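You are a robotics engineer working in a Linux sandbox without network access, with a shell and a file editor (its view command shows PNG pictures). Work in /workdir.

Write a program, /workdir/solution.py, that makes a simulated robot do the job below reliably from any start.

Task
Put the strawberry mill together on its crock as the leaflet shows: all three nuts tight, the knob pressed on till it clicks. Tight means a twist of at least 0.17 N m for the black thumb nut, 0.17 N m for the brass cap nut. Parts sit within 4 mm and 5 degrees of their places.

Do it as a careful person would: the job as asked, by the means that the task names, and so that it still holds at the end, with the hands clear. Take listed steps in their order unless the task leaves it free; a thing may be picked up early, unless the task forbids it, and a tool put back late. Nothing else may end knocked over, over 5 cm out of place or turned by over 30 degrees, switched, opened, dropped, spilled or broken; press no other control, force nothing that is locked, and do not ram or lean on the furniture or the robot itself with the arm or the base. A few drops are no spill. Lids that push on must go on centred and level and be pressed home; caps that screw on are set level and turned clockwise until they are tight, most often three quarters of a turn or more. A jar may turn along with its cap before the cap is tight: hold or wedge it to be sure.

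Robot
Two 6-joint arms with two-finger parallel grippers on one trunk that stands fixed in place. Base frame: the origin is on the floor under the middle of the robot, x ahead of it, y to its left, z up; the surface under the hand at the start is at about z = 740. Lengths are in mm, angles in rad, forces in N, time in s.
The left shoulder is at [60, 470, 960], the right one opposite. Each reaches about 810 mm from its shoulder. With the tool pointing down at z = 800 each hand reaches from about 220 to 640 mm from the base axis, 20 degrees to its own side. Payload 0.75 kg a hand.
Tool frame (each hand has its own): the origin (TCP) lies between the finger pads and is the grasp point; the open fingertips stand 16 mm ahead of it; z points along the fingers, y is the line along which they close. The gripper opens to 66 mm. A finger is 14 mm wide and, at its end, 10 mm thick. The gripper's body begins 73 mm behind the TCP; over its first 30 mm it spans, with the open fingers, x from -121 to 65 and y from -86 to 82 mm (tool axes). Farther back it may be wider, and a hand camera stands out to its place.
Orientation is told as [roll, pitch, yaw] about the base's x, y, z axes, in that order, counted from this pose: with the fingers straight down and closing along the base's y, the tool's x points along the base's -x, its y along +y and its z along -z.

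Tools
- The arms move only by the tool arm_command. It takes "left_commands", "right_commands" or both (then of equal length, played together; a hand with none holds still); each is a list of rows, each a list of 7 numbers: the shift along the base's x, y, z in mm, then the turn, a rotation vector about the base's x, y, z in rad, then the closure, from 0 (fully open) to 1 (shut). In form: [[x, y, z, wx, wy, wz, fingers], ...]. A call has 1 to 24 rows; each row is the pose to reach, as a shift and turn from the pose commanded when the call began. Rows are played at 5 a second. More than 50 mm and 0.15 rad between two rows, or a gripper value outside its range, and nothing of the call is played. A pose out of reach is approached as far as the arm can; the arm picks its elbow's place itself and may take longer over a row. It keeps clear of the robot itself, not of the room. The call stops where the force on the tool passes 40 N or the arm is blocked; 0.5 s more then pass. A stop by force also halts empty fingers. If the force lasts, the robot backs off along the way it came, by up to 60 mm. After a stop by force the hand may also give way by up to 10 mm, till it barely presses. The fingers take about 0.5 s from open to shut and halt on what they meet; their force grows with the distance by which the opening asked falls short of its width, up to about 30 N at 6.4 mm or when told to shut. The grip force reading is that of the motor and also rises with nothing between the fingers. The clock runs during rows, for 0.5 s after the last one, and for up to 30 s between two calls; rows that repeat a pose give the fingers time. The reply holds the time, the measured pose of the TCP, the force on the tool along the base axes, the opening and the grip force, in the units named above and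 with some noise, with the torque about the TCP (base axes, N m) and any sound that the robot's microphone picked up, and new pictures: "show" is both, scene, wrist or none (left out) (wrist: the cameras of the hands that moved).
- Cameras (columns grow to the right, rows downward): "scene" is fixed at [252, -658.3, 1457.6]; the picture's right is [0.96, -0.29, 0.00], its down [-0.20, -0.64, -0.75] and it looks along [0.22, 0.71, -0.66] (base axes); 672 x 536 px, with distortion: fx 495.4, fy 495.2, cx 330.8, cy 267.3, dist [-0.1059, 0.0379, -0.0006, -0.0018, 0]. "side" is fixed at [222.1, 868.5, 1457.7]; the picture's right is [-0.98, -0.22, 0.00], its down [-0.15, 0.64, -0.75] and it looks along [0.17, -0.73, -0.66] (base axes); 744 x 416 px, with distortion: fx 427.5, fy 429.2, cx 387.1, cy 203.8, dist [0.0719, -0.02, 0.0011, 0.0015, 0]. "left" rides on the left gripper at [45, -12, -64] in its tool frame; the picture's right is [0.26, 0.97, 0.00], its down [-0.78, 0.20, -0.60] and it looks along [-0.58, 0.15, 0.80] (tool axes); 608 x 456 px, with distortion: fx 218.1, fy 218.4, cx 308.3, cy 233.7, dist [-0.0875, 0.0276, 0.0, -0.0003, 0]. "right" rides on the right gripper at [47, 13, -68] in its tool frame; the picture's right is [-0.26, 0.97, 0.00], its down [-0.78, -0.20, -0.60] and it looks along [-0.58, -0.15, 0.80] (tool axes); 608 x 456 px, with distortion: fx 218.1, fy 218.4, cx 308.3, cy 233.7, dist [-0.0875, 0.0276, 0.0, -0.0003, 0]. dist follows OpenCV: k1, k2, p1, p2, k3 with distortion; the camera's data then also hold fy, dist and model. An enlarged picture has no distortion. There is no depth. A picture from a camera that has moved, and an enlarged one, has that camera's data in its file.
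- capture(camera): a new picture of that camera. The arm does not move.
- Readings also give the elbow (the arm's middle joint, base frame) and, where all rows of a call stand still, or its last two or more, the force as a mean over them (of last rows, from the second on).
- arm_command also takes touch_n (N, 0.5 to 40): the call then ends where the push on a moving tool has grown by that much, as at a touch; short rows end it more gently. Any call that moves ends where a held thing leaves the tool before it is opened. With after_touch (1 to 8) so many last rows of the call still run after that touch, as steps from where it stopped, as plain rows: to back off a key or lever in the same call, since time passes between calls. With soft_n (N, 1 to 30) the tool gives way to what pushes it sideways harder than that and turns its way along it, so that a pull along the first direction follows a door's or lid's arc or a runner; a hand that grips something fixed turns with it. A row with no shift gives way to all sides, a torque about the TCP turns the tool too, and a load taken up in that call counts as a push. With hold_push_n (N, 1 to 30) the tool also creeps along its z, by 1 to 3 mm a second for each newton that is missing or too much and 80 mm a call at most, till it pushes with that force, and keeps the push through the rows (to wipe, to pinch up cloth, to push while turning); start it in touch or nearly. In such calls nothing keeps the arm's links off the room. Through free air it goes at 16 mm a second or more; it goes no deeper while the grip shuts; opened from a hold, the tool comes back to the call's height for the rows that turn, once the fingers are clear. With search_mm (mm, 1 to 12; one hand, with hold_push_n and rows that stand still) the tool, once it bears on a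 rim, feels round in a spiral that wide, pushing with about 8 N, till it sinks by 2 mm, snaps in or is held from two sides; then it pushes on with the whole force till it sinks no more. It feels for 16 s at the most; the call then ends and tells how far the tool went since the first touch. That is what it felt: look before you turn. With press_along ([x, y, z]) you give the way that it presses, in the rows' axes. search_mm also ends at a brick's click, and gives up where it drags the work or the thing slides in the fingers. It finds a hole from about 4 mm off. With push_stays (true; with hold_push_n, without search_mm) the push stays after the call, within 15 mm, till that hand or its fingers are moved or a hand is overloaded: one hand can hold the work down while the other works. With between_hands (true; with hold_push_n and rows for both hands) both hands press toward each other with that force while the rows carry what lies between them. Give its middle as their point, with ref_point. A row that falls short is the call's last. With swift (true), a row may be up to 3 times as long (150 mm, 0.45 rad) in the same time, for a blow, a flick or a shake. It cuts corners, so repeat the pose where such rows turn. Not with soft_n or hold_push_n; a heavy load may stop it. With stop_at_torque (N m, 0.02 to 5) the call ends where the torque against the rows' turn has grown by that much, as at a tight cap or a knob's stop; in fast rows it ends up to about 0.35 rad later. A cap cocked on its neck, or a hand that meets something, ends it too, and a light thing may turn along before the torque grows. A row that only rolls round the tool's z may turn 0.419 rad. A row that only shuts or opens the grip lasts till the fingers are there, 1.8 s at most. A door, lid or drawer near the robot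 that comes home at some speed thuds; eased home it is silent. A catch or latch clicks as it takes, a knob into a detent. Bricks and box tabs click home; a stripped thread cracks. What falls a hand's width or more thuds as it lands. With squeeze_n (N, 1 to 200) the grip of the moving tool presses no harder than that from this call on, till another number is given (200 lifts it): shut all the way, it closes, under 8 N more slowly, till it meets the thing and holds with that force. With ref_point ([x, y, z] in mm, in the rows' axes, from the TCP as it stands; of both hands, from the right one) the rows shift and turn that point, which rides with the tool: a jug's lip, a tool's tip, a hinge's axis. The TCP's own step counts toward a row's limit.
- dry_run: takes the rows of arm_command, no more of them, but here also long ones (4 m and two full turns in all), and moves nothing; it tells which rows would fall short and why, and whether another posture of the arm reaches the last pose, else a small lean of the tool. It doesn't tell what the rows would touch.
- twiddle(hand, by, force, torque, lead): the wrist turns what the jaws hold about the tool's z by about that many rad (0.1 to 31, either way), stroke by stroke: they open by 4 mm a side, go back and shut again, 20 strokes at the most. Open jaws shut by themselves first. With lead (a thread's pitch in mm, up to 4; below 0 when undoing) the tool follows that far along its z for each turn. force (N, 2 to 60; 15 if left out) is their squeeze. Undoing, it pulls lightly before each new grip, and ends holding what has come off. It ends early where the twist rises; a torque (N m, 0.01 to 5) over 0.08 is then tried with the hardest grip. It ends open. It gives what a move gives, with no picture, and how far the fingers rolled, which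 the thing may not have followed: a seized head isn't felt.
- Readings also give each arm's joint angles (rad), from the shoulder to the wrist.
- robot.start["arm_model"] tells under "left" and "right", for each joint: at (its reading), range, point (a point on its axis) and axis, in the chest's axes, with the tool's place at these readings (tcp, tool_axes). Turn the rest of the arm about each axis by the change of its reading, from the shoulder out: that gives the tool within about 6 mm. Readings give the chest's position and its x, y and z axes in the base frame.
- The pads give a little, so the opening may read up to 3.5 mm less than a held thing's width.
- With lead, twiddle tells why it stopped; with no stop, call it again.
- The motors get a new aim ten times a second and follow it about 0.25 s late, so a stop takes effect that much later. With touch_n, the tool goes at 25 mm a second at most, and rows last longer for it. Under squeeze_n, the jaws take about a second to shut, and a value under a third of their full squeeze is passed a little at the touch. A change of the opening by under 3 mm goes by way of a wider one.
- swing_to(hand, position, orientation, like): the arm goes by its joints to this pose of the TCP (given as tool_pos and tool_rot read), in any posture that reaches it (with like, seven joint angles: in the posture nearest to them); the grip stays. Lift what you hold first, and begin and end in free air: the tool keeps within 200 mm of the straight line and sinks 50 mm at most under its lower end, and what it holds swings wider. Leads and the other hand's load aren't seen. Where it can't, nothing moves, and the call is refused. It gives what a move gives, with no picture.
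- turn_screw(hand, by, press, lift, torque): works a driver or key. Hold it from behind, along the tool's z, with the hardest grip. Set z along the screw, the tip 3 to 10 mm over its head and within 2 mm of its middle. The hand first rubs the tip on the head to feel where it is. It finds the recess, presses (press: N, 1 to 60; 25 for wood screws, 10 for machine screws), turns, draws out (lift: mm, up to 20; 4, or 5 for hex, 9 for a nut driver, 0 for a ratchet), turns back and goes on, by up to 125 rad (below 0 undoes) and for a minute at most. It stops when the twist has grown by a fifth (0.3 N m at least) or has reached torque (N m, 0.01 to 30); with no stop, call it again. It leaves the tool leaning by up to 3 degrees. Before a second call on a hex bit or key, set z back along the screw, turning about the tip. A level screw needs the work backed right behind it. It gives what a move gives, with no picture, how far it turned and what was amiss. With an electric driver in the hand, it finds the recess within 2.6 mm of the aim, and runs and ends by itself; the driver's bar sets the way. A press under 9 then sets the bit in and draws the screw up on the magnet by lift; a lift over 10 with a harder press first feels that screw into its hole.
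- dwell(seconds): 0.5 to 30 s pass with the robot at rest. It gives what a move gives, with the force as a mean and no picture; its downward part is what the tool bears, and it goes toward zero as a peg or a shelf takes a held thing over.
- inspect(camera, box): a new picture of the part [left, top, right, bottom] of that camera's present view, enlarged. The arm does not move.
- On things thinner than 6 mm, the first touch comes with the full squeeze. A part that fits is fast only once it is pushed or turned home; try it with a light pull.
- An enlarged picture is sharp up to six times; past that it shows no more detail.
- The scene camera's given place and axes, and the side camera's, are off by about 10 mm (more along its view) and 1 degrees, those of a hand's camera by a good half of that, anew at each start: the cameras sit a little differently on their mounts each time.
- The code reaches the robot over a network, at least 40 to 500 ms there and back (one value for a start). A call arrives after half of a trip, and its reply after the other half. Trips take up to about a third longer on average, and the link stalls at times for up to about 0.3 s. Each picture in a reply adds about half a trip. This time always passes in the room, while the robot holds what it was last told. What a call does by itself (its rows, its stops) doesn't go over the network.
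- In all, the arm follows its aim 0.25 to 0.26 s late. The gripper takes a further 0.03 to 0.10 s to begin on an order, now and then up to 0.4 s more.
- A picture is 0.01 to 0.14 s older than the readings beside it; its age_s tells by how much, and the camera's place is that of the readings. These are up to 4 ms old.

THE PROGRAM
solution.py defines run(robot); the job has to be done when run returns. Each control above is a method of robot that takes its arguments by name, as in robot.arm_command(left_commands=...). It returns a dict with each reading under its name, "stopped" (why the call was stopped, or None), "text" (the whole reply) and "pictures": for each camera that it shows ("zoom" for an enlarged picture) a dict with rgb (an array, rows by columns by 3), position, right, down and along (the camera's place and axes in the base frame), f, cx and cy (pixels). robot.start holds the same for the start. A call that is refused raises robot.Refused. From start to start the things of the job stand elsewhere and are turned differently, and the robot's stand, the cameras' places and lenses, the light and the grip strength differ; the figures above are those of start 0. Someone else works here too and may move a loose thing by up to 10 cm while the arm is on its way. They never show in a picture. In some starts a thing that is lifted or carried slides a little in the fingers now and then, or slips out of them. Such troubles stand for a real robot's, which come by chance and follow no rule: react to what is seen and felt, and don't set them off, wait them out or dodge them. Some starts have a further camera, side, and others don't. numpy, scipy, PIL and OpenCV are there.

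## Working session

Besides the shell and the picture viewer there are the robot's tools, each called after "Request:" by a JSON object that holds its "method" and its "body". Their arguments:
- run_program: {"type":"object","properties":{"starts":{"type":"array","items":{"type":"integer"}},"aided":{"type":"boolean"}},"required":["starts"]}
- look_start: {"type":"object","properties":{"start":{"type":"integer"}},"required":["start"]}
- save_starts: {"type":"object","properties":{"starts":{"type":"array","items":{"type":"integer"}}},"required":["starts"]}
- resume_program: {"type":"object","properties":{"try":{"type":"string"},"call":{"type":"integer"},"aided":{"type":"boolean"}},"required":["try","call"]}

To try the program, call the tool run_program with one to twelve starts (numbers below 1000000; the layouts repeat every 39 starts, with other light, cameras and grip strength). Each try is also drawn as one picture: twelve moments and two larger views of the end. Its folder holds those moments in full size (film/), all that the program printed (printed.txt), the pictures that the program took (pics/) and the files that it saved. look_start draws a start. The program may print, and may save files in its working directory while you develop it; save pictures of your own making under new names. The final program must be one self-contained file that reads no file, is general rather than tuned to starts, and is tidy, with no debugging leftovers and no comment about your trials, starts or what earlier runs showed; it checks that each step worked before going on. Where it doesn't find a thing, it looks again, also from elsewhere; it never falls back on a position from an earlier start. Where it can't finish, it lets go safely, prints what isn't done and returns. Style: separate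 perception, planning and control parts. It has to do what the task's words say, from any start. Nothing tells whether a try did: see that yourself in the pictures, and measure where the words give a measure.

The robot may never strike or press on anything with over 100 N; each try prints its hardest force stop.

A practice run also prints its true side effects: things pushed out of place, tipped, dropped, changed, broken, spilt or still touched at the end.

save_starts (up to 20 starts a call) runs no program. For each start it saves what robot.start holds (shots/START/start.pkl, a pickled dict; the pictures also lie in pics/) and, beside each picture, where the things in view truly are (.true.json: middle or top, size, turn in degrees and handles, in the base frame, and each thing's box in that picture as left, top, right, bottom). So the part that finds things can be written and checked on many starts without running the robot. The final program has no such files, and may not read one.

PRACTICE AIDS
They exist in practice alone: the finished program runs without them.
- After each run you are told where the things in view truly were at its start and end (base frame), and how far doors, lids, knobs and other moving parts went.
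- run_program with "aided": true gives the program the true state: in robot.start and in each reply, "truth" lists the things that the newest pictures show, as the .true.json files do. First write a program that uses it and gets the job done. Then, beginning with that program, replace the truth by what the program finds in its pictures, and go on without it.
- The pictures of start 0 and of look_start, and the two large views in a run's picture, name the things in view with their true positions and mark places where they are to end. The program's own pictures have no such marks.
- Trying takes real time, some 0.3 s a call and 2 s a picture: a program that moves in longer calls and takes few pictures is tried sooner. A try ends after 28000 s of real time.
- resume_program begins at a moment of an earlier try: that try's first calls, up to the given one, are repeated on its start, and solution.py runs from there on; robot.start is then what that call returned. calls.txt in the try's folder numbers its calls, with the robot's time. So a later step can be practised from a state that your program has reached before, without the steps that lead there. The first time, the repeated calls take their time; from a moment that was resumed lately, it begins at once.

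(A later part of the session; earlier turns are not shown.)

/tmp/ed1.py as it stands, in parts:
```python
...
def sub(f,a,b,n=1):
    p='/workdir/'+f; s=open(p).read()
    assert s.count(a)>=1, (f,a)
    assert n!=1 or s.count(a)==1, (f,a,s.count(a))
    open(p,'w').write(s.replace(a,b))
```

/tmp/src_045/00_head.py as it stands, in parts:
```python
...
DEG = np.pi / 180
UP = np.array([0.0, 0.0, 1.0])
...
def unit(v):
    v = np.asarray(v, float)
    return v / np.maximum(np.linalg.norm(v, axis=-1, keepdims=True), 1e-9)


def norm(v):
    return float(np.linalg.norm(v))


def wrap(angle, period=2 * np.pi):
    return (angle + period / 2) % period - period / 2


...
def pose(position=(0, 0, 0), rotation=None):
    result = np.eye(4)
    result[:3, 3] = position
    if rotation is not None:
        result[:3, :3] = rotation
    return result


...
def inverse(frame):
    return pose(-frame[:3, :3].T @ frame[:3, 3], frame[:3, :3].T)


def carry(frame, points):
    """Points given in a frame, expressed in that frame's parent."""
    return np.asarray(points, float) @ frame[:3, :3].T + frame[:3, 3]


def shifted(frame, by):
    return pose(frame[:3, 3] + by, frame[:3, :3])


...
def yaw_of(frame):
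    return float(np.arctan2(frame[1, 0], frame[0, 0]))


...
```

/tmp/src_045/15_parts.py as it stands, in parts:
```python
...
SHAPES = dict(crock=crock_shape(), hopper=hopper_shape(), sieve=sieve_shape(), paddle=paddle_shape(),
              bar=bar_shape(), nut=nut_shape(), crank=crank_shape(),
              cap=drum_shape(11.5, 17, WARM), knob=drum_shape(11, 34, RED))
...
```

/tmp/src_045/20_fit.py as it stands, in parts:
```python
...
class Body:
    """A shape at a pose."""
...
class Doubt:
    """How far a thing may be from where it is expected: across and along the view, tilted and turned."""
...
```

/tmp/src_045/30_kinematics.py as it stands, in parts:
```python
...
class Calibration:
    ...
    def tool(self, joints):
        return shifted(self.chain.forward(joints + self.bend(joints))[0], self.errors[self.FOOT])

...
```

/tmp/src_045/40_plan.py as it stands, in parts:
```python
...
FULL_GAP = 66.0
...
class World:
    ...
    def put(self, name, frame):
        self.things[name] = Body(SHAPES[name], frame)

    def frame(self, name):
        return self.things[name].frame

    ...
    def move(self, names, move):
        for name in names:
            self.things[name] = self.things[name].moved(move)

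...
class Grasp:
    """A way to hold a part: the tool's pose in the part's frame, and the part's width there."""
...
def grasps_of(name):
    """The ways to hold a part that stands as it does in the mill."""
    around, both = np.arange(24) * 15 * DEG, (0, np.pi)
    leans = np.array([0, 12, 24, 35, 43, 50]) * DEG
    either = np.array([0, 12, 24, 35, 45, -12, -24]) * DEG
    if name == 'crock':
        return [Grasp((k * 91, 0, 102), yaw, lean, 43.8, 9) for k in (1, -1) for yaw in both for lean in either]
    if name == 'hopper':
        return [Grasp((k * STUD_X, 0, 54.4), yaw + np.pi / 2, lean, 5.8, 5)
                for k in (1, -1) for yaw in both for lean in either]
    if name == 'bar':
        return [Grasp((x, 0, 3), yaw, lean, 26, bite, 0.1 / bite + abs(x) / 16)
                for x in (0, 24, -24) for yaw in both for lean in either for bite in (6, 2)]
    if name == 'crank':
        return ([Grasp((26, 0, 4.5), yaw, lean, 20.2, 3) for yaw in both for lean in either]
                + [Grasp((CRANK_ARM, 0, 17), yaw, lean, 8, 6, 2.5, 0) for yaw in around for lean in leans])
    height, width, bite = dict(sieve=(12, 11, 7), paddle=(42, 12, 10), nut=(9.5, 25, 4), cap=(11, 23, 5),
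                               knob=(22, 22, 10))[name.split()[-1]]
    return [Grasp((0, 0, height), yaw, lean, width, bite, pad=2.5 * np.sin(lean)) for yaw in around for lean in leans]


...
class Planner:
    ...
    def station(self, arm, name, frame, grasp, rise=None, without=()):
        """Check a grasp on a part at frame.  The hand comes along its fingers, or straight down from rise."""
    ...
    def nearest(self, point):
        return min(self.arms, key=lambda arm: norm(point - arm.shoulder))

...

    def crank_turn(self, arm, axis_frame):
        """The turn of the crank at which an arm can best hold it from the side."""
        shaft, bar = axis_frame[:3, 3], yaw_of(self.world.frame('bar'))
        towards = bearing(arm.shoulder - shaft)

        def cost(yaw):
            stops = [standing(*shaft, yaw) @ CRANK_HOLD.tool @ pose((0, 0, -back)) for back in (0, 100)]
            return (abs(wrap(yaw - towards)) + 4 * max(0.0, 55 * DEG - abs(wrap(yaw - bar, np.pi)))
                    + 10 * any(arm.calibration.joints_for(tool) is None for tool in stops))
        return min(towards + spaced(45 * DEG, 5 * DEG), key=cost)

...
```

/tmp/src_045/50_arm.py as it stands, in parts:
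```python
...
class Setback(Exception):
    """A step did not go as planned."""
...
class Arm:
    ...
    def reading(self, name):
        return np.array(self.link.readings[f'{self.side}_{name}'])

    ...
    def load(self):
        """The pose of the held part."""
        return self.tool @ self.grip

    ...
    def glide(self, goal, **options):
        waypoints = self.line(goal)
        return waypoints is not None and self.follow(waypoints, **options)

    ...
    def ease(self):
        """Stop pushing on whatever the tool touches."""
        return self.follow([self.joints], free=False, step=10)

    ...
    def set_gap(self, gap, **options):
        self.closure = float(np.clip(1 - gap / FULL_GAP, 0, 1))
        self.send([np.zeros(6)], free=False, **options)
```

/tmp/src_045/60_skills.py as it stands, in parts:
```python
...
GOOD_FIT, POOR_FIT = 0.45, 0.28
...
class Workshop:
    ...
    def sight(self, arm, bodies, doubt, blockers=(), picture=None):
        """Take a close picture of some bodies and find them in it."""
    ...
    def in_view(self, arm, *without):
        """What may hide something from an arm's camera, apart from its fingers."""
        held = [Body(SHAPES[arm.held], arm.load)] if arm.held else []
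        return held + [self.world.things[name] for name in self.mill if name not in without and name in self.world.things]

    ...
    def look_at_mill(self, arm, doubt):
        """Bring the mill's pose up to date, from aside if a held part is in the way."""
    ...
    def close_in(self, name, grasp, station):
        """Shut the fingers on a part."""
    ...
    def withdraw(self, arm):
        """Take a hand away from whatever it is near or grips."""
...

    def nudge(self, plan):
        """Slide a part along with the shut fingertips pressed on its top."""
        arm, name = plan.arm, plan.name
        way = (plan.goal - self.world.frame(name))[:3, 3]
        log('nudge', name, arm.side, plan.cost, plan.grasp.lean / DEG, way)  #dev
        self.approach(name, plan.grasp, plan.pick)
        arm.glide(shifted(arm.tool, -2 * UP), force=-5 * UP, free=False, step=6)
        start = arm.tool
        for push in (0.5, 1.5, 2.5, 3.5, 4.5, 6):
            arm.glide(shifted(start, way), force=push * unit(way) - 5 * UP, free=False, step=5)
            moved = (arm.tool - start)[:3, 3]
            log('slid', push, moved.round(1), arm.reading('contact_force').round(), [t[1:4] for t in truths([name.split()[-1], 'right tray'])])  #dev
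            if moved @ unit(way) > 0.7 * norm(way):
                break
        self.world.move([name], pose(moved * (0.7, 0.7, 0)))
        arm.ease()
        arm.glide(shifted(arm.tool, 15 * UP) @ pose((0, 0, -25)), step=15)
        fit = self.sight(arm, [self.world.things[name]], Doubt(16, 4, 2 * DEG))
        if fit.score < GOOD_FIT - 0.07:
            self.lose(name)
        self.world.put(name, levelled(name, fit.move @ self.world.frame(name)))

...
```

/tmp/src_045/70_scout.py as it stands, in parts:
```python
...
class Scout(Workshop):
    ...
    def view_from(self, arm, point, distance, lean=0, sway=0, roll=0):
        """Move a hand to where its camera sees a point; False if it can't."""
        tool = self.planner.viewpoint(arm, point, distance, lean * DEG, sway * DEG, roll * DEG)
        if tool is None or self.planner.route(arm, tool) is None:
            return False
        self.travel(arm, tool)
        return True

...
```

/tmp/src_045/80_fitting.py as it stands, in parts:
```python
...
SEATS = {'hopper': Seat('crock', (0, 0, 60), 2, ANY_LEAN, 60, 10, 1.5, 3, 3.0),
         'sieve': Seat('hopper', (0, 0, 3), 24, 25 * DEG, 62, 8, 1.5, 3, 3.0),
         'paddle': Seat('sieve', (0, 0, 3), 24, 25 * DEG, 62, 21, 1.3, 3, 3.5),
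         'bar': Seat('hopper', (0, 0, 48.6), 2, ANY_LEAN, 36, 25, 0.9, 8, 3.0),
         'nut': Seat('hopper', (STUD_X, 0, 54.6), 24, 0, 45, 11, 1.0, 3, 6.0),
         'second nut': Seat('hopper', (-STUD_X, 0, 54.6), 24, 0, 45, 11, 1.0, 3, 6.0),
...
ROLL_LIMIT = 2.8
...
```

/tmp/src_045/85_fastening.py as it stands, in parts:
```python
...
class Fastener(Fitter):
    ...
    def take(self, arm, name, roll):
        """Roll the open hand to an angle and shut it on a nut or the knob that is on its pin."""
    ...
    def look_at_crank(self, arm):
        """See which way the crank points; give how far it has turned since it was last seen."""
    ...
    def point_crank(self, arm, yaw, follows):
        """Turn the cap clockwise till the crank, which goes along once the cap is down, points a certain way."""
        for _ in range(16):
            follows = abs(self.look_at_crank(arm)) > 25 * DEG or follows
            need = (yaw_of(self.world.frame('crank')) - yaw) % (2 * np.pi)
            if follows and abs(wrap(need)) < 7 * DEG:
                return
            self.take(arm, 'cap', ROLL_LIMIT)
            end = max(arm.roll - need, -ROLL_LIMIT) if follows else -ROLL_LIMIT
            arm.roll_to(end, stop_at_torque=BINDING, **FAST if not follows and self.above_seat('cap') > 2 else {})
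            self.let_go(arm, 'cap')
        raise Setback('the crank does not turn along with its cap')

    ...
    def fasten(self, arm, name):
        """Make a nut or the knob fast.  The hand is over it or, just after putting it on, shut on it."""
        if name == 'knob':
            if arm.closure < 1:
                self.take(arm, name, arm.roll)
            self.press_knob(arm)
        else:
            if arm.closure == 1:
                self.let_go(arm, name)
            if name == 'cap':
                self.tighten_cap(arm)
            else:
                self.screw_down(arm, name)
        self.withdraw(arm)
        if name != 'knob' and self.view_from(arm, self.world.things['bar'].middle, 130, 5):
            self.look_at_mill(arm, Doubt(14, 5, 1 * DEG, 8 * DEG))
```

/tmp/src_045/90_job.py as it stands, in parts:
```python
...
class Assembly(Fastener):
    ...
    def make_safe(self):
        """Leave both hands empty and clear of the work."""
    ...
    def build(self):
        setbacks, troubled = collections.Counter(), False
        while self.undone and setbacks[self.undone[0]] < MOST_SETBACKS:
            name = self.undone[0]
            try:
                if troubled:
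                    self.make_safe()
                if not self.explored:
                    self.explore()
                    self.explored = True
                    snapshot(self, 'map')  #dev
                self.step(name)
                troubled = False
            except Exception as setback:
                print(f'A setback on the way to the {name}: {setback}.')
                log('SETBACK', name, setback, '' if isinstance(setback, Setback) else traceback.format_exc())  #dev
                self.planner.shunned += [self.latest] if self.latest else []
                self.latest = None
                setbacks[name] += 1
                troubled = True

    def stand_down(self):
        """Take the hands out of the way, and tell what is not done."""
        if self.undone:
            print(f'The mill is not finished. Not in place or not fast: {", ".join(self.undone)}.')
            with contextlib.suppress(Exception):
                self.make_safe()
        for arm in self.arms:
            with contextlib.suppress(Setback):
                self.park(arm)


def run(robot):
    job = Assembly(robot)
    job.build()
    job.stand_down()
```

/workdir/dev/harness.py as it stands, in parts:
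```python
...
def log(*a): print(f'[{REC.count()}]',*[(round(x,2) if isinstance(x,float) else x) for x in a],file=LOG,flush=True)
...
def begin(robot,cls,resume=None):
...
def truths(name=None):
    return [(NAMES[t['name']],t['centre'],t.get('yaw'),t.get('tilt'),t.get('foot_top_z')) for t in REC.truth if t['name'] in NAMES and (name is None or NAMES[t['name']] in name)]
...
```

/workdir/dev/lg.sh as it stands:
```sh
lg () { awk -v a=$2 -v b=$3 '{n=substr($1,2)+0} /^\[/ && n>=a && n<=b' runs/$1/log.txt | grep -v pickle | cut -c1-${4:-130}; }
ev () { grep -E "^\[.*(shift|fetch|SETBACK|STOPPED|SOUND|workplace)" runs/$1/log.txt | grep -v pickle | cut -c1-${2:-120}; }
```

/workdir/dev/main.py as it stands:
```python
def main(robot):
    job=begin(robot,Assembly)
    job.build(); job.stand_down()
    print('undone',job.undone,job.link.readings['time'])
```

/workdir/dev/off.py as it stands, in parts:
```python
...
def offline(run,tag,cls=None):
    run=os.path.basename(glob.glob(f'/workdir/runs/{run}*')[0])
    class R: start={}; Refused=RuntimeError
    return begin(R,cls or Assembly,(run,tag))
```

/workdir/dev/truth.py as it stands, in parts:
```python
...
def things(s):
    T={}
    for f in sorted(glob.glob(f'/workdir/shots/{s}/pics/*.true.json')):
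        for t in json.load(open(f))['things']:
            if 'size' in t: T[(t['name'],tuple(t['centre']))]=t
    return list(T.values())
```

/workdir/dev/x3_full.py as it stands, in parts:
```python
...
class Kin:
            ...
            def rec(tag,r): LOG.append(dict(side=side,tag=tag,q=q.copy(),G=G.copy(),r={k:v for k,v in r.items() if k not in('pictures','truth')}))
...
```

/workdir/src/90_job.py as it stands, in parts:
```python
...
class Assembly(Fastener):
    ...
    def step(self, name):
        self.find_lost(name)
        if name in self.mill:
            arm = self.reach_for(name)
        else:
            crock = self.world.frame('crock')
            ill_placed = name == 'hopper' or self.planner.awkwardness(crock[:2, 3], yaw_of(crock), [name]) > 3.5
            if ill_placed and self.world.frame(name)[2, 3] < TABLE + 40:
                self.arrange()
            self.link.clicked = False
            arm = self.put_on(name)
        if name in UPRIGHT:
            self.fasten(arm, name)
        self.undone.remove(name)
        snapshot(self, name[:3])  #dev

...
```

View /workdir/view/a.png

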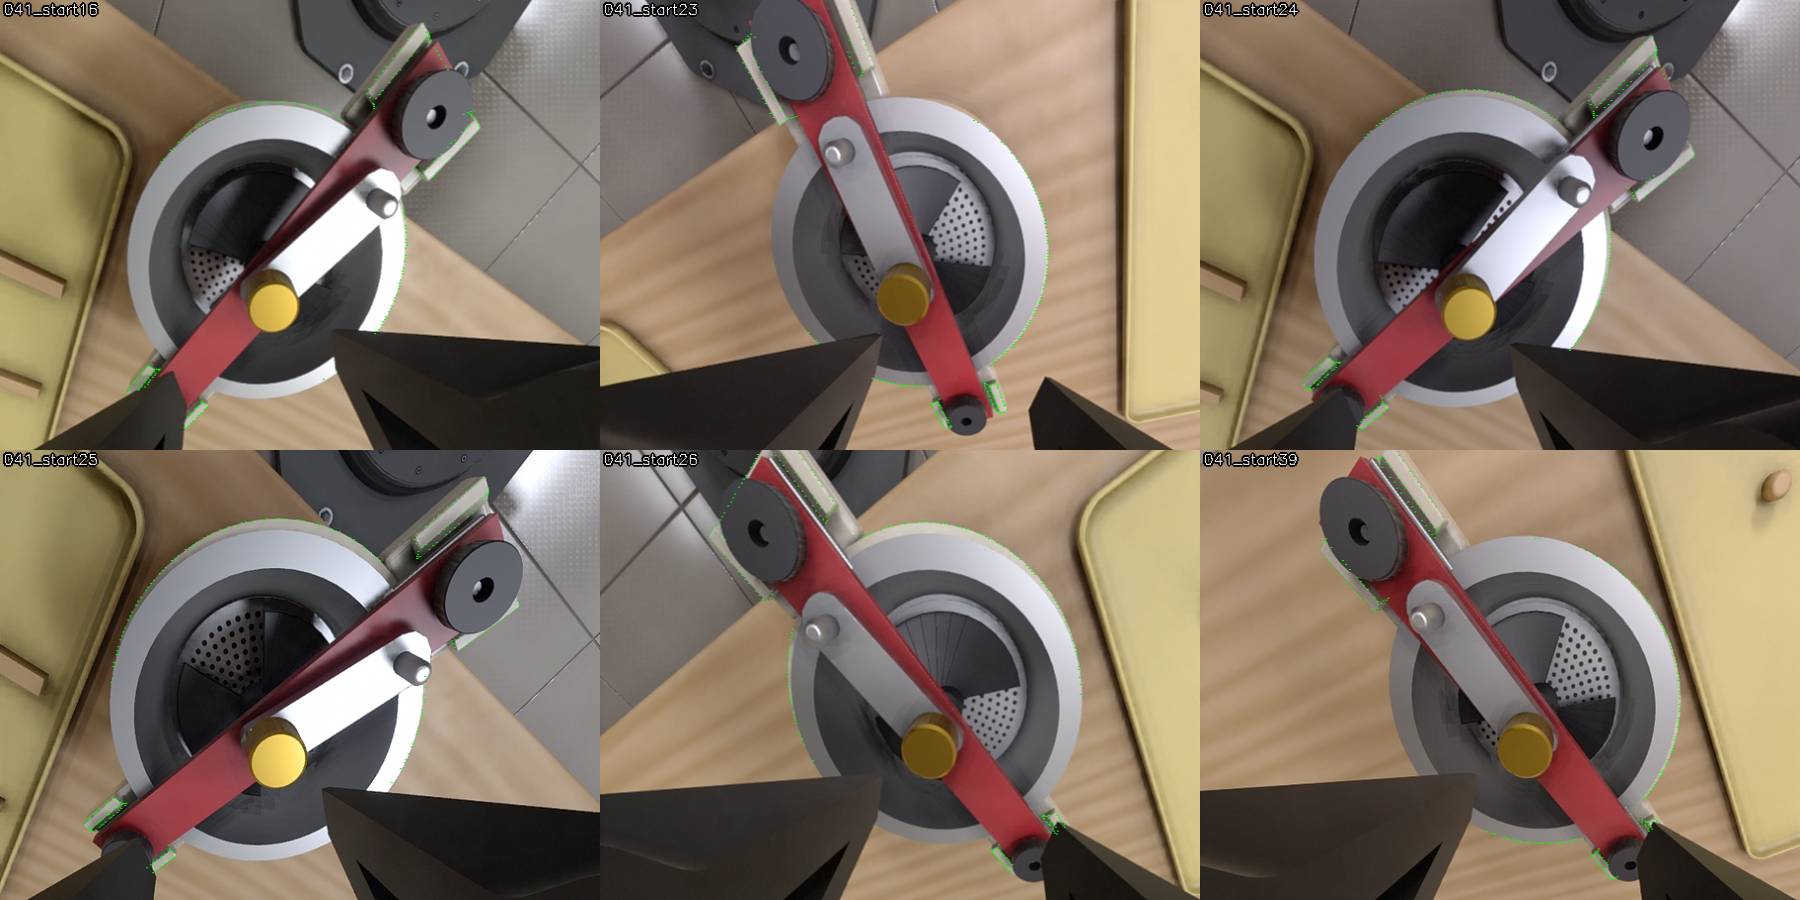

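```bash
cd /workdir; cat > /tmp/e.py <<'E'
exec(open('/tmp/ed1.py').read())
sub('src/60_skills.py',"""            if name == 'crock':
                self.look_at_mill(arm, doubt)""","""            if name in self.mill:
                self.look_at_mill(arm, doubt)""")
sub('src/60_skills.py','''    def nudge(self, plan):''','''    def shove(self, arm, way, share, down=0.0):
        """Push a little harder each time till the tool has gone some share of a short, level way; give how it moved."""
        start = arm.tool
        for push in (0.5, 1.5, 2.5, 3.5, 4.5, 6):
            arm.glide(shifted(start, way), force=push * unit(way) - down * UP, free=False, step=5)
            moved = (arm.tool - start)[:3, 3]
            log('slid', push, way.round(1), moved.round(1), arm.reading('contact_force').round())  #dev
            if moved @ unit(way) > share * norm(way):
                break
        arm.ease()
        return moved

    def nudge(self, plan):''')
sub('src/60_skills.py','''        start = arm.tool
        for push in (0.5, 1.5, 2.5, 3.5, 4.5, 6):
            arm.glide(shifted(start, way), force=push * unit(way) - 5 * UP, free=False, step=5)
            moved = (arm.tool - start)[:3, 3]
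            log('slid', push, moved.round(1), arm.reading('contact_force').round(), [t[1:4] for t in truths([name.split()[-1], 'right tray'])])  #dev
            if moved @ unit(way) > 0.7 * norm(way):
                break
        self.world.move([name], pose(moved * (0.7, 0.7, 0)))
        arm.ease()
''','''        self.world.move([name], pose(self.shove(arm, way, 0.7, 5) * (0.7, 0.7, 0)))
''')
sub('src/40_plan.py','''    def crank_turn(self, arm, axis_frame):''','''    def bar_hold(self):
        """The best grasp on the bar of the finished mill, with its station; or None."""
        grasps = [Grasp((x, 0, 3), yaw, lean * DEG, 26, 4) for x in (36, -36) for yaw in (0, np.pi) for lean in (0, 12, 24)]
        holds = [(grasp, self.station(arm, 'bar', self.world.frame('bar'), grasp)) for grasp in grasps for arm in self.arms]
        return min((hold for hold in holds if hold[1]), key=lambda hold: hold[0].cost + hold[1].cost, default=None)

    def crank_turn(self, arm, axis_frame):''')
sub('src/85_fastening.py','''        for _ in range(16):
            follows = abs(self.look_at_crank(arm)) > 25 * DEG or follows
            need = (yaw_of(self.world.frame('crank')) - yaw) % (2 * np.pi)
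            if follows and abs(wrap(need)) < 7 * DEG:
                return
            self.take(arm, 'cap', ROLL_LIMIT)
            end = max(arm.roll - need, -ROLL_LIMIT) if follows else -ROLL_LIMIT
''','''        lost = 0.0
        for count in range(16):
            turned = abs(self.look_at_crank(arm))
            lost = lost + 8 * DEG if count and follows and turned < 3 * DEG else 0.0
            follows = follows or turned > 25 * DEG
            need = (yaw_of(self.world.frame('crank')) - yaw) % (2 * np.pi)
            if follows and abs(wrap(need)) < 7 * DEG:
                return
            self.take(arm, 'cap', ROLL_LIMIT)
            end = max(arm.roll - need - lost, -ROLL_LIMIT) if follows else -ROLL_LIMIT
''')
sub('src/85_fastening.py','''            self.look_at_mill(arm, Doubt(14, 5, 1 * DEG, 8 * DEG))
''','''            self.look_at_mill(arm, Doubt(14, 5, 1 * DEG, 8 * DEG))

    def way_to_middle(self, arm):
        """The shift along the bar that would take the hopper to the middle of the crock, as seen from above."""
        arm.set_gap(FULL_GAP)
        self.view_from(arm, self.world.things['bar'].middle, 130, 5)
        self.look_at_mill(arm, Doubt(14, 5, 1 * DEG, 8 * DEG))
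        hopper = self.world.frame('hopper')
        crock = Body(SHAPES['crock'], hopper @ inverse(pose(SEATS['hopper'].offset)))
        fit = self.sight(arm, [crock], Doubt(5, 0.5, 0.2 * DEG, 2 * DEG), self.in_view(arm, 'crock'))
        if fit.score < POOR_FIT:
            raise Setback('the crock is not to be seen under the hopper')
        self.world.put('crock', fit.move @ crock.frame)
        log('off middle', (carry(fit.move, crock.middle) - crock.middle) @ hopper[:3, :3], truths(['crock', 'hopper', 'cap']))  #dev
        return hopper[:3, 0] * (hopper[:3, 0] @ (carry(fit.move, crock.middle) - crock.middle))

    def centre_hopper(self):
        """Screwing pushes the hopper to the end of its play in the crock; slide it back by the bar."""
        arm = self.planner.nearest(self.world.frame('bar')[:3, 3])
        for _ in range(3):
            way = self.way_to_middle(arm)
            hold = norm(way) > 1.3 and self.planner.bar_hold()
            if not hold:
                return
            arm = hold[1].arm
            self.close_in('bar', *hold)
            self.shove(arm, way, 0.8)
            self.withdraw(arm)
''')
E
python /tmp/e.py; cat > dev/x8.py <<'E'
def main(robot):
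    job=begin(robot,Assembly)
    try: job.centre_hopper()
    except Setback as e: print(e)
    job.way_to_middle(job.planner.nearest(job.world.frame('bar')[:3,3]))
    job.stand_down()
E
dev/build.sh dev/harness.py dev/x8.py; grep checkpoint runs/045_start{22,40,54}/log.txt | grep -E "kno|cap"
```

```text
3107 solution.py
runs/045_start22/log.txt:[909] checkpoint cap t 1502.3 cpu 123 MB 255 22:10
runs/045_start22/log.txt:[983] checkpoint kno t 1594.0 cpu 129 MB 255 22:11
runs/045_start40/log.txt:[1276] checkpoint cap t 2140.0 cpu 203 MB 262 22:21
runs/045_start40/log.txt:[1322] checkpoint kno t 2192.8 cpu 206 MB 262 22:22
runs/045_start54/log.txt:[1021] checkpoint cap t 1687.6 cpu 130 MB 278 22:15
runs/045_start54/log.txt:[1090] checkpoint kno t 1773.6 cpu 138 MB 278 22:16
```

Request:
{"method": "resume_program", "body": {"try": "045_start22", "call": 983, "aided": true}}

```text
start 22: the program ran to its end; ended at 1610 s after 10 calls; force stops 0; side effects: none; picture: runs/046_start22/film.png
truly, at the start (base frame, mm): stoneware crock middle [458.0, 56.0, 795.0], turned -56.0 degrees; mill hopper middle [526.0, 429.0, 775.0], turned -85.0 degrees; sieve disc middle [367.0, 472.0, 754.0], turned 95.0 degrees; mill paddle middle [376.0, 360.0, 777.0], turned -85.0 degrees; red bridge bar middle [441.0, -173.0, 759.0], turned -4.0 degrees; mill crank middle [408.0, -253.0, 763.0], turned 108.0 degrees; black thumb nut middle [506.0, -234.0, 751.0], turned 128.0 degrees; black thumb nut middle [394.0, -403.0, 747.0], turned -118.0 degrees; brass cap nut middle [554.0, -129.0, 752.0], turned -2.0 degrees; red crank knob middle [471.0, -394.0, 757.0], turned 16.0 degrees; yellow crank tray middle [437.0, -223.0, 748.0], turned -94.0 degrees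; yellow hopper tray middle [456.0, 424.0, 749.0], turned -85.0 degrees
truly, at the end (base frame, mm): stoneware crock middle [328.0, 206.0, 795.0], turned -66.0 degrees; mill hopper middle [326.0, 207.0, 832.0], turned -66.0 degrees; sieve disc middle [322.0, 206.0, 820.0], turned 36.0 degrees; mill paddle middle [316.0, 205.0, 846.0], turned -93.0 degrees; red bridge bar middle [314.0, 204.0, 853.0], turned 106.0 degrees; mill crank middle [345.0, 195.0, 843.0], turned -77.0 degrees; black thumb nut middle [291.0, 286.0, 862.0], turned 86.0 degrees; black thumb nut middle [394.0, -403.0, 747.0], turned -118.0 degrees; brass cap nut middle [297.0, 181.0, 819.0], turned -36.0 degrees; red crank knob middle [301.0, 232.0, 873.0], turned -158.0 degrees; yellow hopper tray middle [456.0, 424.0, 749.0], turned -85.0 degrees; yellow crank tray middle [437.0, -223.0, 748.0], turned -94.0 degrees
resumed ('045_start22', 'kno') 5.0
```

```bash
cd /workdir; grep -H -E "SETBACK" runs/0{3[3-9],4[0-5]}_*/log.txt | sed -E 's#runs/##; s#/log.txt##' | cut -c1-130 | awk '{print}' | head -90; ls -d runs/0{3[3-9],4[0-5]}_* | wc -l
```

```text
034_start14:[345] SETBACK second nut no hand can bring the second nut to the mill
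034_start14:[345] SETBACK second nut no hand can bring the second nut to the mill
034_start14:[345] SETBACK second nut no hand can bring the second nut to the mill
035_start14:[311] SETBACK nut the place for the nut is not to be seen
036_start0:[164] SETBACK sieve the sieve does not sit right
036_start0:[167] SETBACK sieve the sieve is not where it was
036_start0:[223] SETBACK sieve the sieve is not to be found
036_start14:[136] SETBACK hopper the crock is not where it was
036_start3:[210] SETBACK sieve the sieve does not sit right
036_start3:[214] SETBACK sieve the sieve is not where it was
036_start3:[271] SETBACK sieve the sieve is not to be found
037_start0:[906] SETBACK knob the knob did not click
037_start14:[902] SETBACK knob the knob did not click
037_start3:[1005] SETBACK knob the knob did not click
039_start1:[75] SETBACK hopper zero-size array to reduction operation minimum which has no identity Traceback (most recent call la
039_start1:[102] SETBACK hopper the nut is not where it was 
039_start2:[77] SETBACK hopper zero-size array to reduction operation minimum which has no identity Traceback (most recent call la
039_start2:[177] SETBACK sieve there is no free way for the hand 
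039_start2:[522] SETBACK second nut the crock is not where it was 
039_start2:[619] SETBACK second nut the crock is not to be found 
039_start4:[75] SETBACK hopper zero-size array to reduction operation minimum which has no identity Traceback (most recent call la
039_start4:[312] SETBACK nut the nut is not where it was 
039_start5:[114] SETBACK hopper zero-size array to reduction operation minimum which has no identity Traceback (most recent call l
039_start5:[337] SETBACK nut the nut is not in the fingers 
039_start5:[353] SETBACK nut the hand met something on its way 
039_start5:[358] SETBACK nut the hand met something on its way 
039_start5:[363] SETBACK nut the hand met something on its way 
039_start5:[389] SETBACK nut the nut is not where it was 
039_start5:[472] SETBACK nut the hand met something on its way 
039_start5:[477] SETBACK nut the hand met something on its way 
039_start6:[75] SETBACK hopper zero-size array to reduction operation minimum which has no identity Traceback (most recent call la
039_start6:[102] SETBACK hopper the crock is not where it was 
039_start6:[345] SETBACK sieve the sieve is not in the fingers 
039_start6:[350] SETBACK sieve there is no free way for the hand 
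039_start6:[370] SETBACK sieve the sieve is not where it was 
039_start6:[852] SETBACK cap the cap sits askew in the fingers 
039_start7:[76] SETBACK hopper zero-size array to reduction operation minimum which has no identity Traceback (most recent call la
039_start7:[605] SETBACK crank there is no free way for the hand 
039_start7:[609] SETBACK crank there is no free way for the hand 
039_start7:[612] SETBACK crank there is no free way for the hand 
039_start7:[615] SETBACK crank there is no free way for the hand 
039_start7:[618] SETBACK crank there is no free way for the hand 
039_start7:[621] SETBACK crank there is no free way for the hand 
039_start7:[624] SETBACK crank there is no free way for the hand 
039_start8:[74] SETBACK hopper zero-size array to reduction operation minimum which has no identity Traceback (most recent call la
039_start8:[229] SETBACK paddle the paddle is not where it was 
039_start8:[242] SETBACK paddle the paddle is not where it was 
039_start8:[255] SETBACK paddle the paddle is not where it was 
039_start8:[597] SETBACK crank the crank is not where it was 
039_start8:[690] SETBACK cap the cap sits askew in the fingers 
039_start9:[75] SETBACK hopper zero-size array to reduction operation minimum which has no identity Traceback (most recent call la
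039_start9:[323] SETBACK bar no hand can bring the bar to the mill 
039_start9:[411] SETBACK bar no hand can bring the bar to the mill 
039_start9:[746] SETBACK crank the crank is not where it was 
040_start10:[123] SETBACK hopper the fingers do not get round the nut 
040_start10:[215] SETBACK hopper the hopper is not in the fingers 
040_start10:[276] SETBACK hopper Can't pickle <class '<run_path>.Station'>: import of module '<run_path>' failed Traceback (most r
040_start10:[282] SETBACK sieve the sieve is not where it was 
040_start10:[360] SETBACK sieve Can't pickle <class '<run_path>.Station'>: import of module '<run_path>' failed Traceback (most re
040_start10:[438] SETBACK paddle Can't pickle <class '<run_path>.Station'>: import of module '<run_path>' failed Traceback (most r
040_start10:[488] SETBACK bar Can't pickle <class '<run_path>.Station'>: import of module '<run_path>' failed Traceback (most rece
040_start10:[644] SETBACK nut Can't pickle <class '<run_path>.Station'>: import of module '<run_path>' failed Traceback (most rece
040_start10:[788] SETBACK second nut Can't pickle <class '<run_path>.Station'>: import of module '<run_path>' failed Traceback (mo
040_start10:[826] SETBACK crank Can't pickle <class '<run_path>.Station'>: import of module '<run_path>' failed Traceback (most re
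040_start10:[1050] SETBACK cap Can't pickle <class '<run_path>.Station'>: import of module '<run_path>' failed Traceback (most rec
040_start10:[1198] SETBACK knob Can't pickle <class '<run_path>.Station'>: import of module '<run_path>' failed Traceback (most re
040_start11:[144] SETBACK hopper the hopper does not sit right 
040_start11:[182] SETBACK hopper Can't pickle <class '<run_path>.Station'>: import of module '<run_path>' failed Traceback (most r
040_start11:[228] SETBACK sieve Can't pickle <class '<run_path>.Station'>: import of module '<run_path>' failed Traceback (most re
040_start11:[270] SETBACK paddle Can't pickle <class '<run_path>.Station'>: import of module '<run_path>' failed Traceback (most r
040_start11:[337] SETBACK bar Can't pickle <class '<run_path>.Station'>: import of module '<run_path>' failed Traceback (most rece
040_start11:[344] SETBACK nut the nut is not where it was 
040_start11:[507] SETBACK nut Can't pickle <class '<run_path>.Station'>: import of module '<run_path>' failed Traceback (most rece
040_start11:[650] SETBACK second nut Can't pickle <class '<run_path>.Station'>: import of module '<run_path>' failed Traceback (mo
040_start11:[716] SETBACK crank Can't pickle <class '<run_path>.Station'>: import of module '<run_path>' failed Traceback (most re
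040_start11:[919] SETBACK cap the cap is not where it was 
040_start11:[993] SETBACK cap the cap is not where it was 
040_start11:[1067] SETBACK cap the cap is not where it was 
040_start11:[1210] SETBACK knob Can't pickle <class '<run_path>.Station'>: import of module '<run_path>' failed Traceback (most re
040_start12:[189] SETBACK hopper Can't pickle <class '<run_path>.Station'>: import of module '<run_path>' failed Traceback (most r
040_start12:[251] SETBACK sieve Can't pickle <class '<run_path>.Station'>: import of module '<run_path>' failed Traceback (most re
040_start12:[314] SETBACK paddle Can't pickle <class '<run_path>.Station'>: import of module '<run_path>' failed Traceback (most r
040_start12:[424] SETBACK bar Can't pickle <class '<run_path>.Station'>: import of module '<run_path>' failed Traceback (most rece
040_start12:[572] SETBACK nut the crock is not where it was 
040_start12:[774] SETBACK second nut Can't pickle <class '<run_path>.Station'>: import of module '<run_path>' failed Traceback (mo
040_start12:[881] SETBACK crank the crank is not in the fingers 
040_start12:[882] SETBACK crank the crank slipped out of the fingers 
040_start12:[929] SETBACK crank the crank is not in the fingers 
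040_start12:[930] SETBACK crank the crank slipped out of the fingers 
040_start12:[1029] SETBACK crank Can't pickle <class '<run_path>.Station'>: import of module '<run_path>' failed Traceback (most r
57
```

```bash
cd /workdir; grep -H -E "left the tool" runs/0{3[3-9],4[0-5]}_*/log.txt | sed -E 's#runs/##; s#/log.txt##' | cut -c1-60; grep -H -E "thud" runs/0{39,4[0-5]}_*/log.txt | sed -E 's#runs/##; s#/log.txt##' | cut -c1-90 | head; python - <<'E'
import pickle,glob
# any small part seen tilted over 40 degrees for several readings?
for run in sorted(glob.glob('/workdir/runs/039_*')+glob.glob('/workdir/runs/04[0-5]_*')):
    try: R=pickle.load(open(run+'/rec.pkl','rb'))
    except Exception: continue
    seen={}
    for i,(n,k,r) in enumerate(R):
        for t in r.get('truth',[]) or []:
            if t.get('tilt',0)>40 and 'leaflet' not in t['name'] and t['foot_top_z'][0]<760: seen.setdefault(t['name'],[]).append((i,t['tilt']))
    if seen: print(run[-11:],{k:(v[0],v[-1]) for k,v in seen.items()})
E
```

```text
040_start11:[906] STOPPED arm_command stopped in row 21 (lef
040_start11:[981] STOPPED arm_command stopped in row 23 (lef
040_start11:[1055] STOPPED arm_command stopped in row 24 (le
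040_start12:[882] STOPPED arm_command stopped in row 1 (left
040_start12:[930] STOPPED arm_command stopped in row 1 (left
040_start12:[1071] STOPPED arm_command stopped in row 8 (rig
040_start16:[793] STOPPED arm_command stopped in row 1 (righ
040_start21:[876] STOPPED arm_command stopped in row 23 (lef
040_start22:[627] STOPPED arm_command stopped in row 11 (lef
041_start16:[715] STOPPED arm_command stopped in row 1 (righ
041_start22:[162] STOPPED arm_command stopped in row 5 (left
039_start5:[334] SOUND heard: thud
039_start5:[472] SOUND heard: thud
/039_start5 {'red crank knob': ((334, 90), (481, 90)), 'black thumb nut': ((472, 70), (481, 90))}
040_start10 {'mill crank': ((0, 41), (156, 41))}
041_start27 {'black thumb nut': ((234, 90), (888, 90))}
```

```bash
cd /workdir; source dev/lg.sh; lg 040_start11 895 925 150; echo; lg 040_start11 972 984 150; echo; lg 040_start21 868 880 150;  echo; lg 040_start22 618 630 150; echo;  lg 040_start12 1062 1074 150; echo; lg 041_start27 226 238 150
```

```text
[897] stroke False True -0.07 -0.02 0.05
[902] locate cap 0.82 400 [ 0.3  0.7 -0.3 -0.1 -0.1  0. ] 0.1
[902] nut at [ 0.3  2.7 -1.1] [([384.0, 203.0, 873.0], 153.0, 0, [865.0, 882.0])]
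[906] STOPPED arm_command stopped in row 21 (left hand): the held thing left the tool; the commanded pose is now the measured one
[906] stroke False False 1.59 -0.02 -0.08
[907] nudge 1.58 0.1 0.05
[908] nudge 1.55 0.15 0.08
[909] nudge 1.52 0.14 0.1
[910] nudge 1.5 0.21 0.12
[911] nudge 1.45 0.09 0.06
[913] stroke False True -0.06 0.13 0.1
[918] locate cap 0.08 400 [-4.8 -1.6 -1.4 -0.2 -0.2 -0. ] 0.13
[919] locate cap 0.28 317 [ 15.7  -7.2 -10.8   0.1  -0.4   0. ] 0.18
[919] SETBACK cap the cap is not where it was 

[972] locate crank 0.52 181 [ 0.1  1.8 -0.7 -0.2 -0.1  1.4] 0.12
[974] holding 18.5
[976] locate cap 0.81 400 [-0.6  0.8 -0.1  0.3 -0.5  0. ] 0.1
[976] nut at [-0.8  2.7 -0.8] [([403.0, 192.0, 873.0], 146.0, 1, [865.0, 882.0])]
[981] STOPPED arm_command stopped in row 23 (left hand): the held thing left the tool; the commanded pose is now the measured one
[981] stroke False False 1.55 -0.03 -0.03
[982] nudge 1.53 0.07 0.15
[983] nudge 1.5 0.08 0.09
[984] nudge 1.47 0.11 0.08

[868] nudge 2.26 0.2 0.42
[869] nudge 2.23 0.2 0.35
[870] nudge 2.2 0.24 0.4
[871] nudge 2.17 0.19 0.39
[872] nudge 2.14 0.21 0.38
[873] nudge 2.11 0.17 0.28
[874] nudge 2.08 0.19 0.38
[875] nudge 2.05 0.16 0.25
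[876] STOPPED arm_command stopped in row 23 (left hand): the held thing left the tool; the commanded pose is now the measured one
[876] stroke False False 0.85 -0.04 -0.1
[877] nudge 0.83 0.05 0.11
[878] nudge 0.8 0.12 0.12
[879] nudge 0.77 0.05 0.05
[880] stroke False True 0.5 0.19 0.16

[618] nudge 2.61 0.15 0.49
[619] nudge 2.58 0.18 0.48
[620] nudge 2.55 0.19 0.44
[621] nudge 2.52 0.22 0.45
[622] nudge 2.49 0.2 0.44
[623] nudge 2.46 0.18 0.44
[624] nudge 2.43 0.16 0.43
[627] STOPPED arm_command stopped in row 11 (left hand): the held thing left the tool; the commanded pose is now the measured one
[627] stroke False False -1.02 -0.1 -0.1
[628] nudge -1.04 -0.03 0.05
[629] nudge -1.06 0.12 0.13
[630] nudge -1.1 0.06 0.09

[1063] locate cap 0.77 372 [ 0.   0.1  0.1  0.  -0.2 -0. ] 0.16
[1064] at 14 [ 0.7 -1.1 -0.6 -0.7 -0.2  0.3]
[1065] locate cap 0.75 378 [-0.1 -0.1  0.4  0.  -0.1 -0. ] 0.1
[1067] at 0 [-0.1  0.3 -0.2 -0.1 -0.   0.1]
[1068] shut 21.7 23
[1070] locate cap 0.66 361 [ 0.4  1.5  0.   0.5 -0.1 -0. ] 0.11
[1070] grip 21.7 [ 0.25  0.34 22.24] [-0.2 -0.4]
[1071] STOPPED arm_command stopped in row 8 (right hand): the held thing left the tool; the commanded pose is now the measured one
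[1071] SETBACK cap the cap slipped out of the fingers 

[229] locate bar 0.65 400 [-0.8  0.1  0.4  0.8  0.1 -0. ] 0.13
[231] at 14 [ 0.7  0.9 -0.1  0.4 -0.5  0.3]
[232] locate bar 0.66 400 [ 0.4 -0.1 -0.2  0.4 -0.1  0. ] 0.12
[238] at 0 [ 0.3  0.2  0.9  0.  -0.1 -0. ]
```

```bash
cd /workdir; cat > /tmp/e.py <<'E'
exec(open('/tmp/ed1.py').read())
sub('src/90_job.py','''        """Take the hands out of the way, and tell what is not done."""
        if self.undone:
            print(f'The mill is not finished. Not in place or not fast: {", ".join(self.undone)}.')
            with contextlib.suppress(Exception):
                self.make_safe()
        for arm in self.arms:
''','''        """Take the hands out of the way, and tell what is not done."""
        if self.undone:
            print(f'The mill is not finished. Not in place or not fast: {", ".join(self.undone)}.')
        with contextlib.suppress(Exception):
            self.make_safe()
        for arm in self.arms:
''')
sub('src/90_job.py','''                setbacks[name] += 1
                troubled = True
''','''                setbacks[name] += 1
                troubled = True

    def touch_up(self):
        try:
            self.centre_hopper()
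        except Setback as setback:
            print(f'The hopper is left as it sits in the crock: {setback}.')
''')
sub('src/90_job.py','''    job.build()
    job.stand_down()''','''    job.build()
    if not job.undone:
        job.touch_up()
    job.stand_down()''')
sub('dev/main.py',"job.build(); job.stand_down()","job.build()\n    if not job.undone: job.touch_up()\n    job.stand_down()")
E
python /tmp/e.py; dev/build.sh dev/harness.py dev/main.py; cat > /tmp/t.py <<'E'
exec(open('/workdir/dev/off.py').read())
for r in ('045_start22','045_start40','045_start54','045_start27','045_start60','045_start50'):
    job=offline(r,'kno'); h=job.planner.bar_hold()
    print(r,h and (h[0].tool[:3,3].round(),h[0].lean/DEG,h[1].arm.side,h[1].cost,h[1].opening,h[1].room))
E
python /tmp/t.py
```

```text
3115 solution.py
045_start22 (array([-36.,  -0.,  16.]), 12.0, 'left', np.float64(0.03768895946173405), 48, 7.0)
045_start40 (array([34.,  0., 15.]), 0.0, 'right', np.float64(0.20717575543405597), 48, 7.0)
045_start54 (array([34.,  0., 15.]), 0.0, 'right', np.float64(0.21035092738711397), 48, 7.0)
045_start27 (array([36.,  0., 16.]), 12.0, 'right', np.float64(0.13352722342604118), 48, 7.0)
045_start60 (array([36.,  0., 16.]), 12.0, 'left', np.float64(0.14274708692887855), 48, 7.0)
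045_start50 (array([36.,  0., 16.]), 12.0, 'left', np.float64(0.05754998405734675), 48, 7.0)
```

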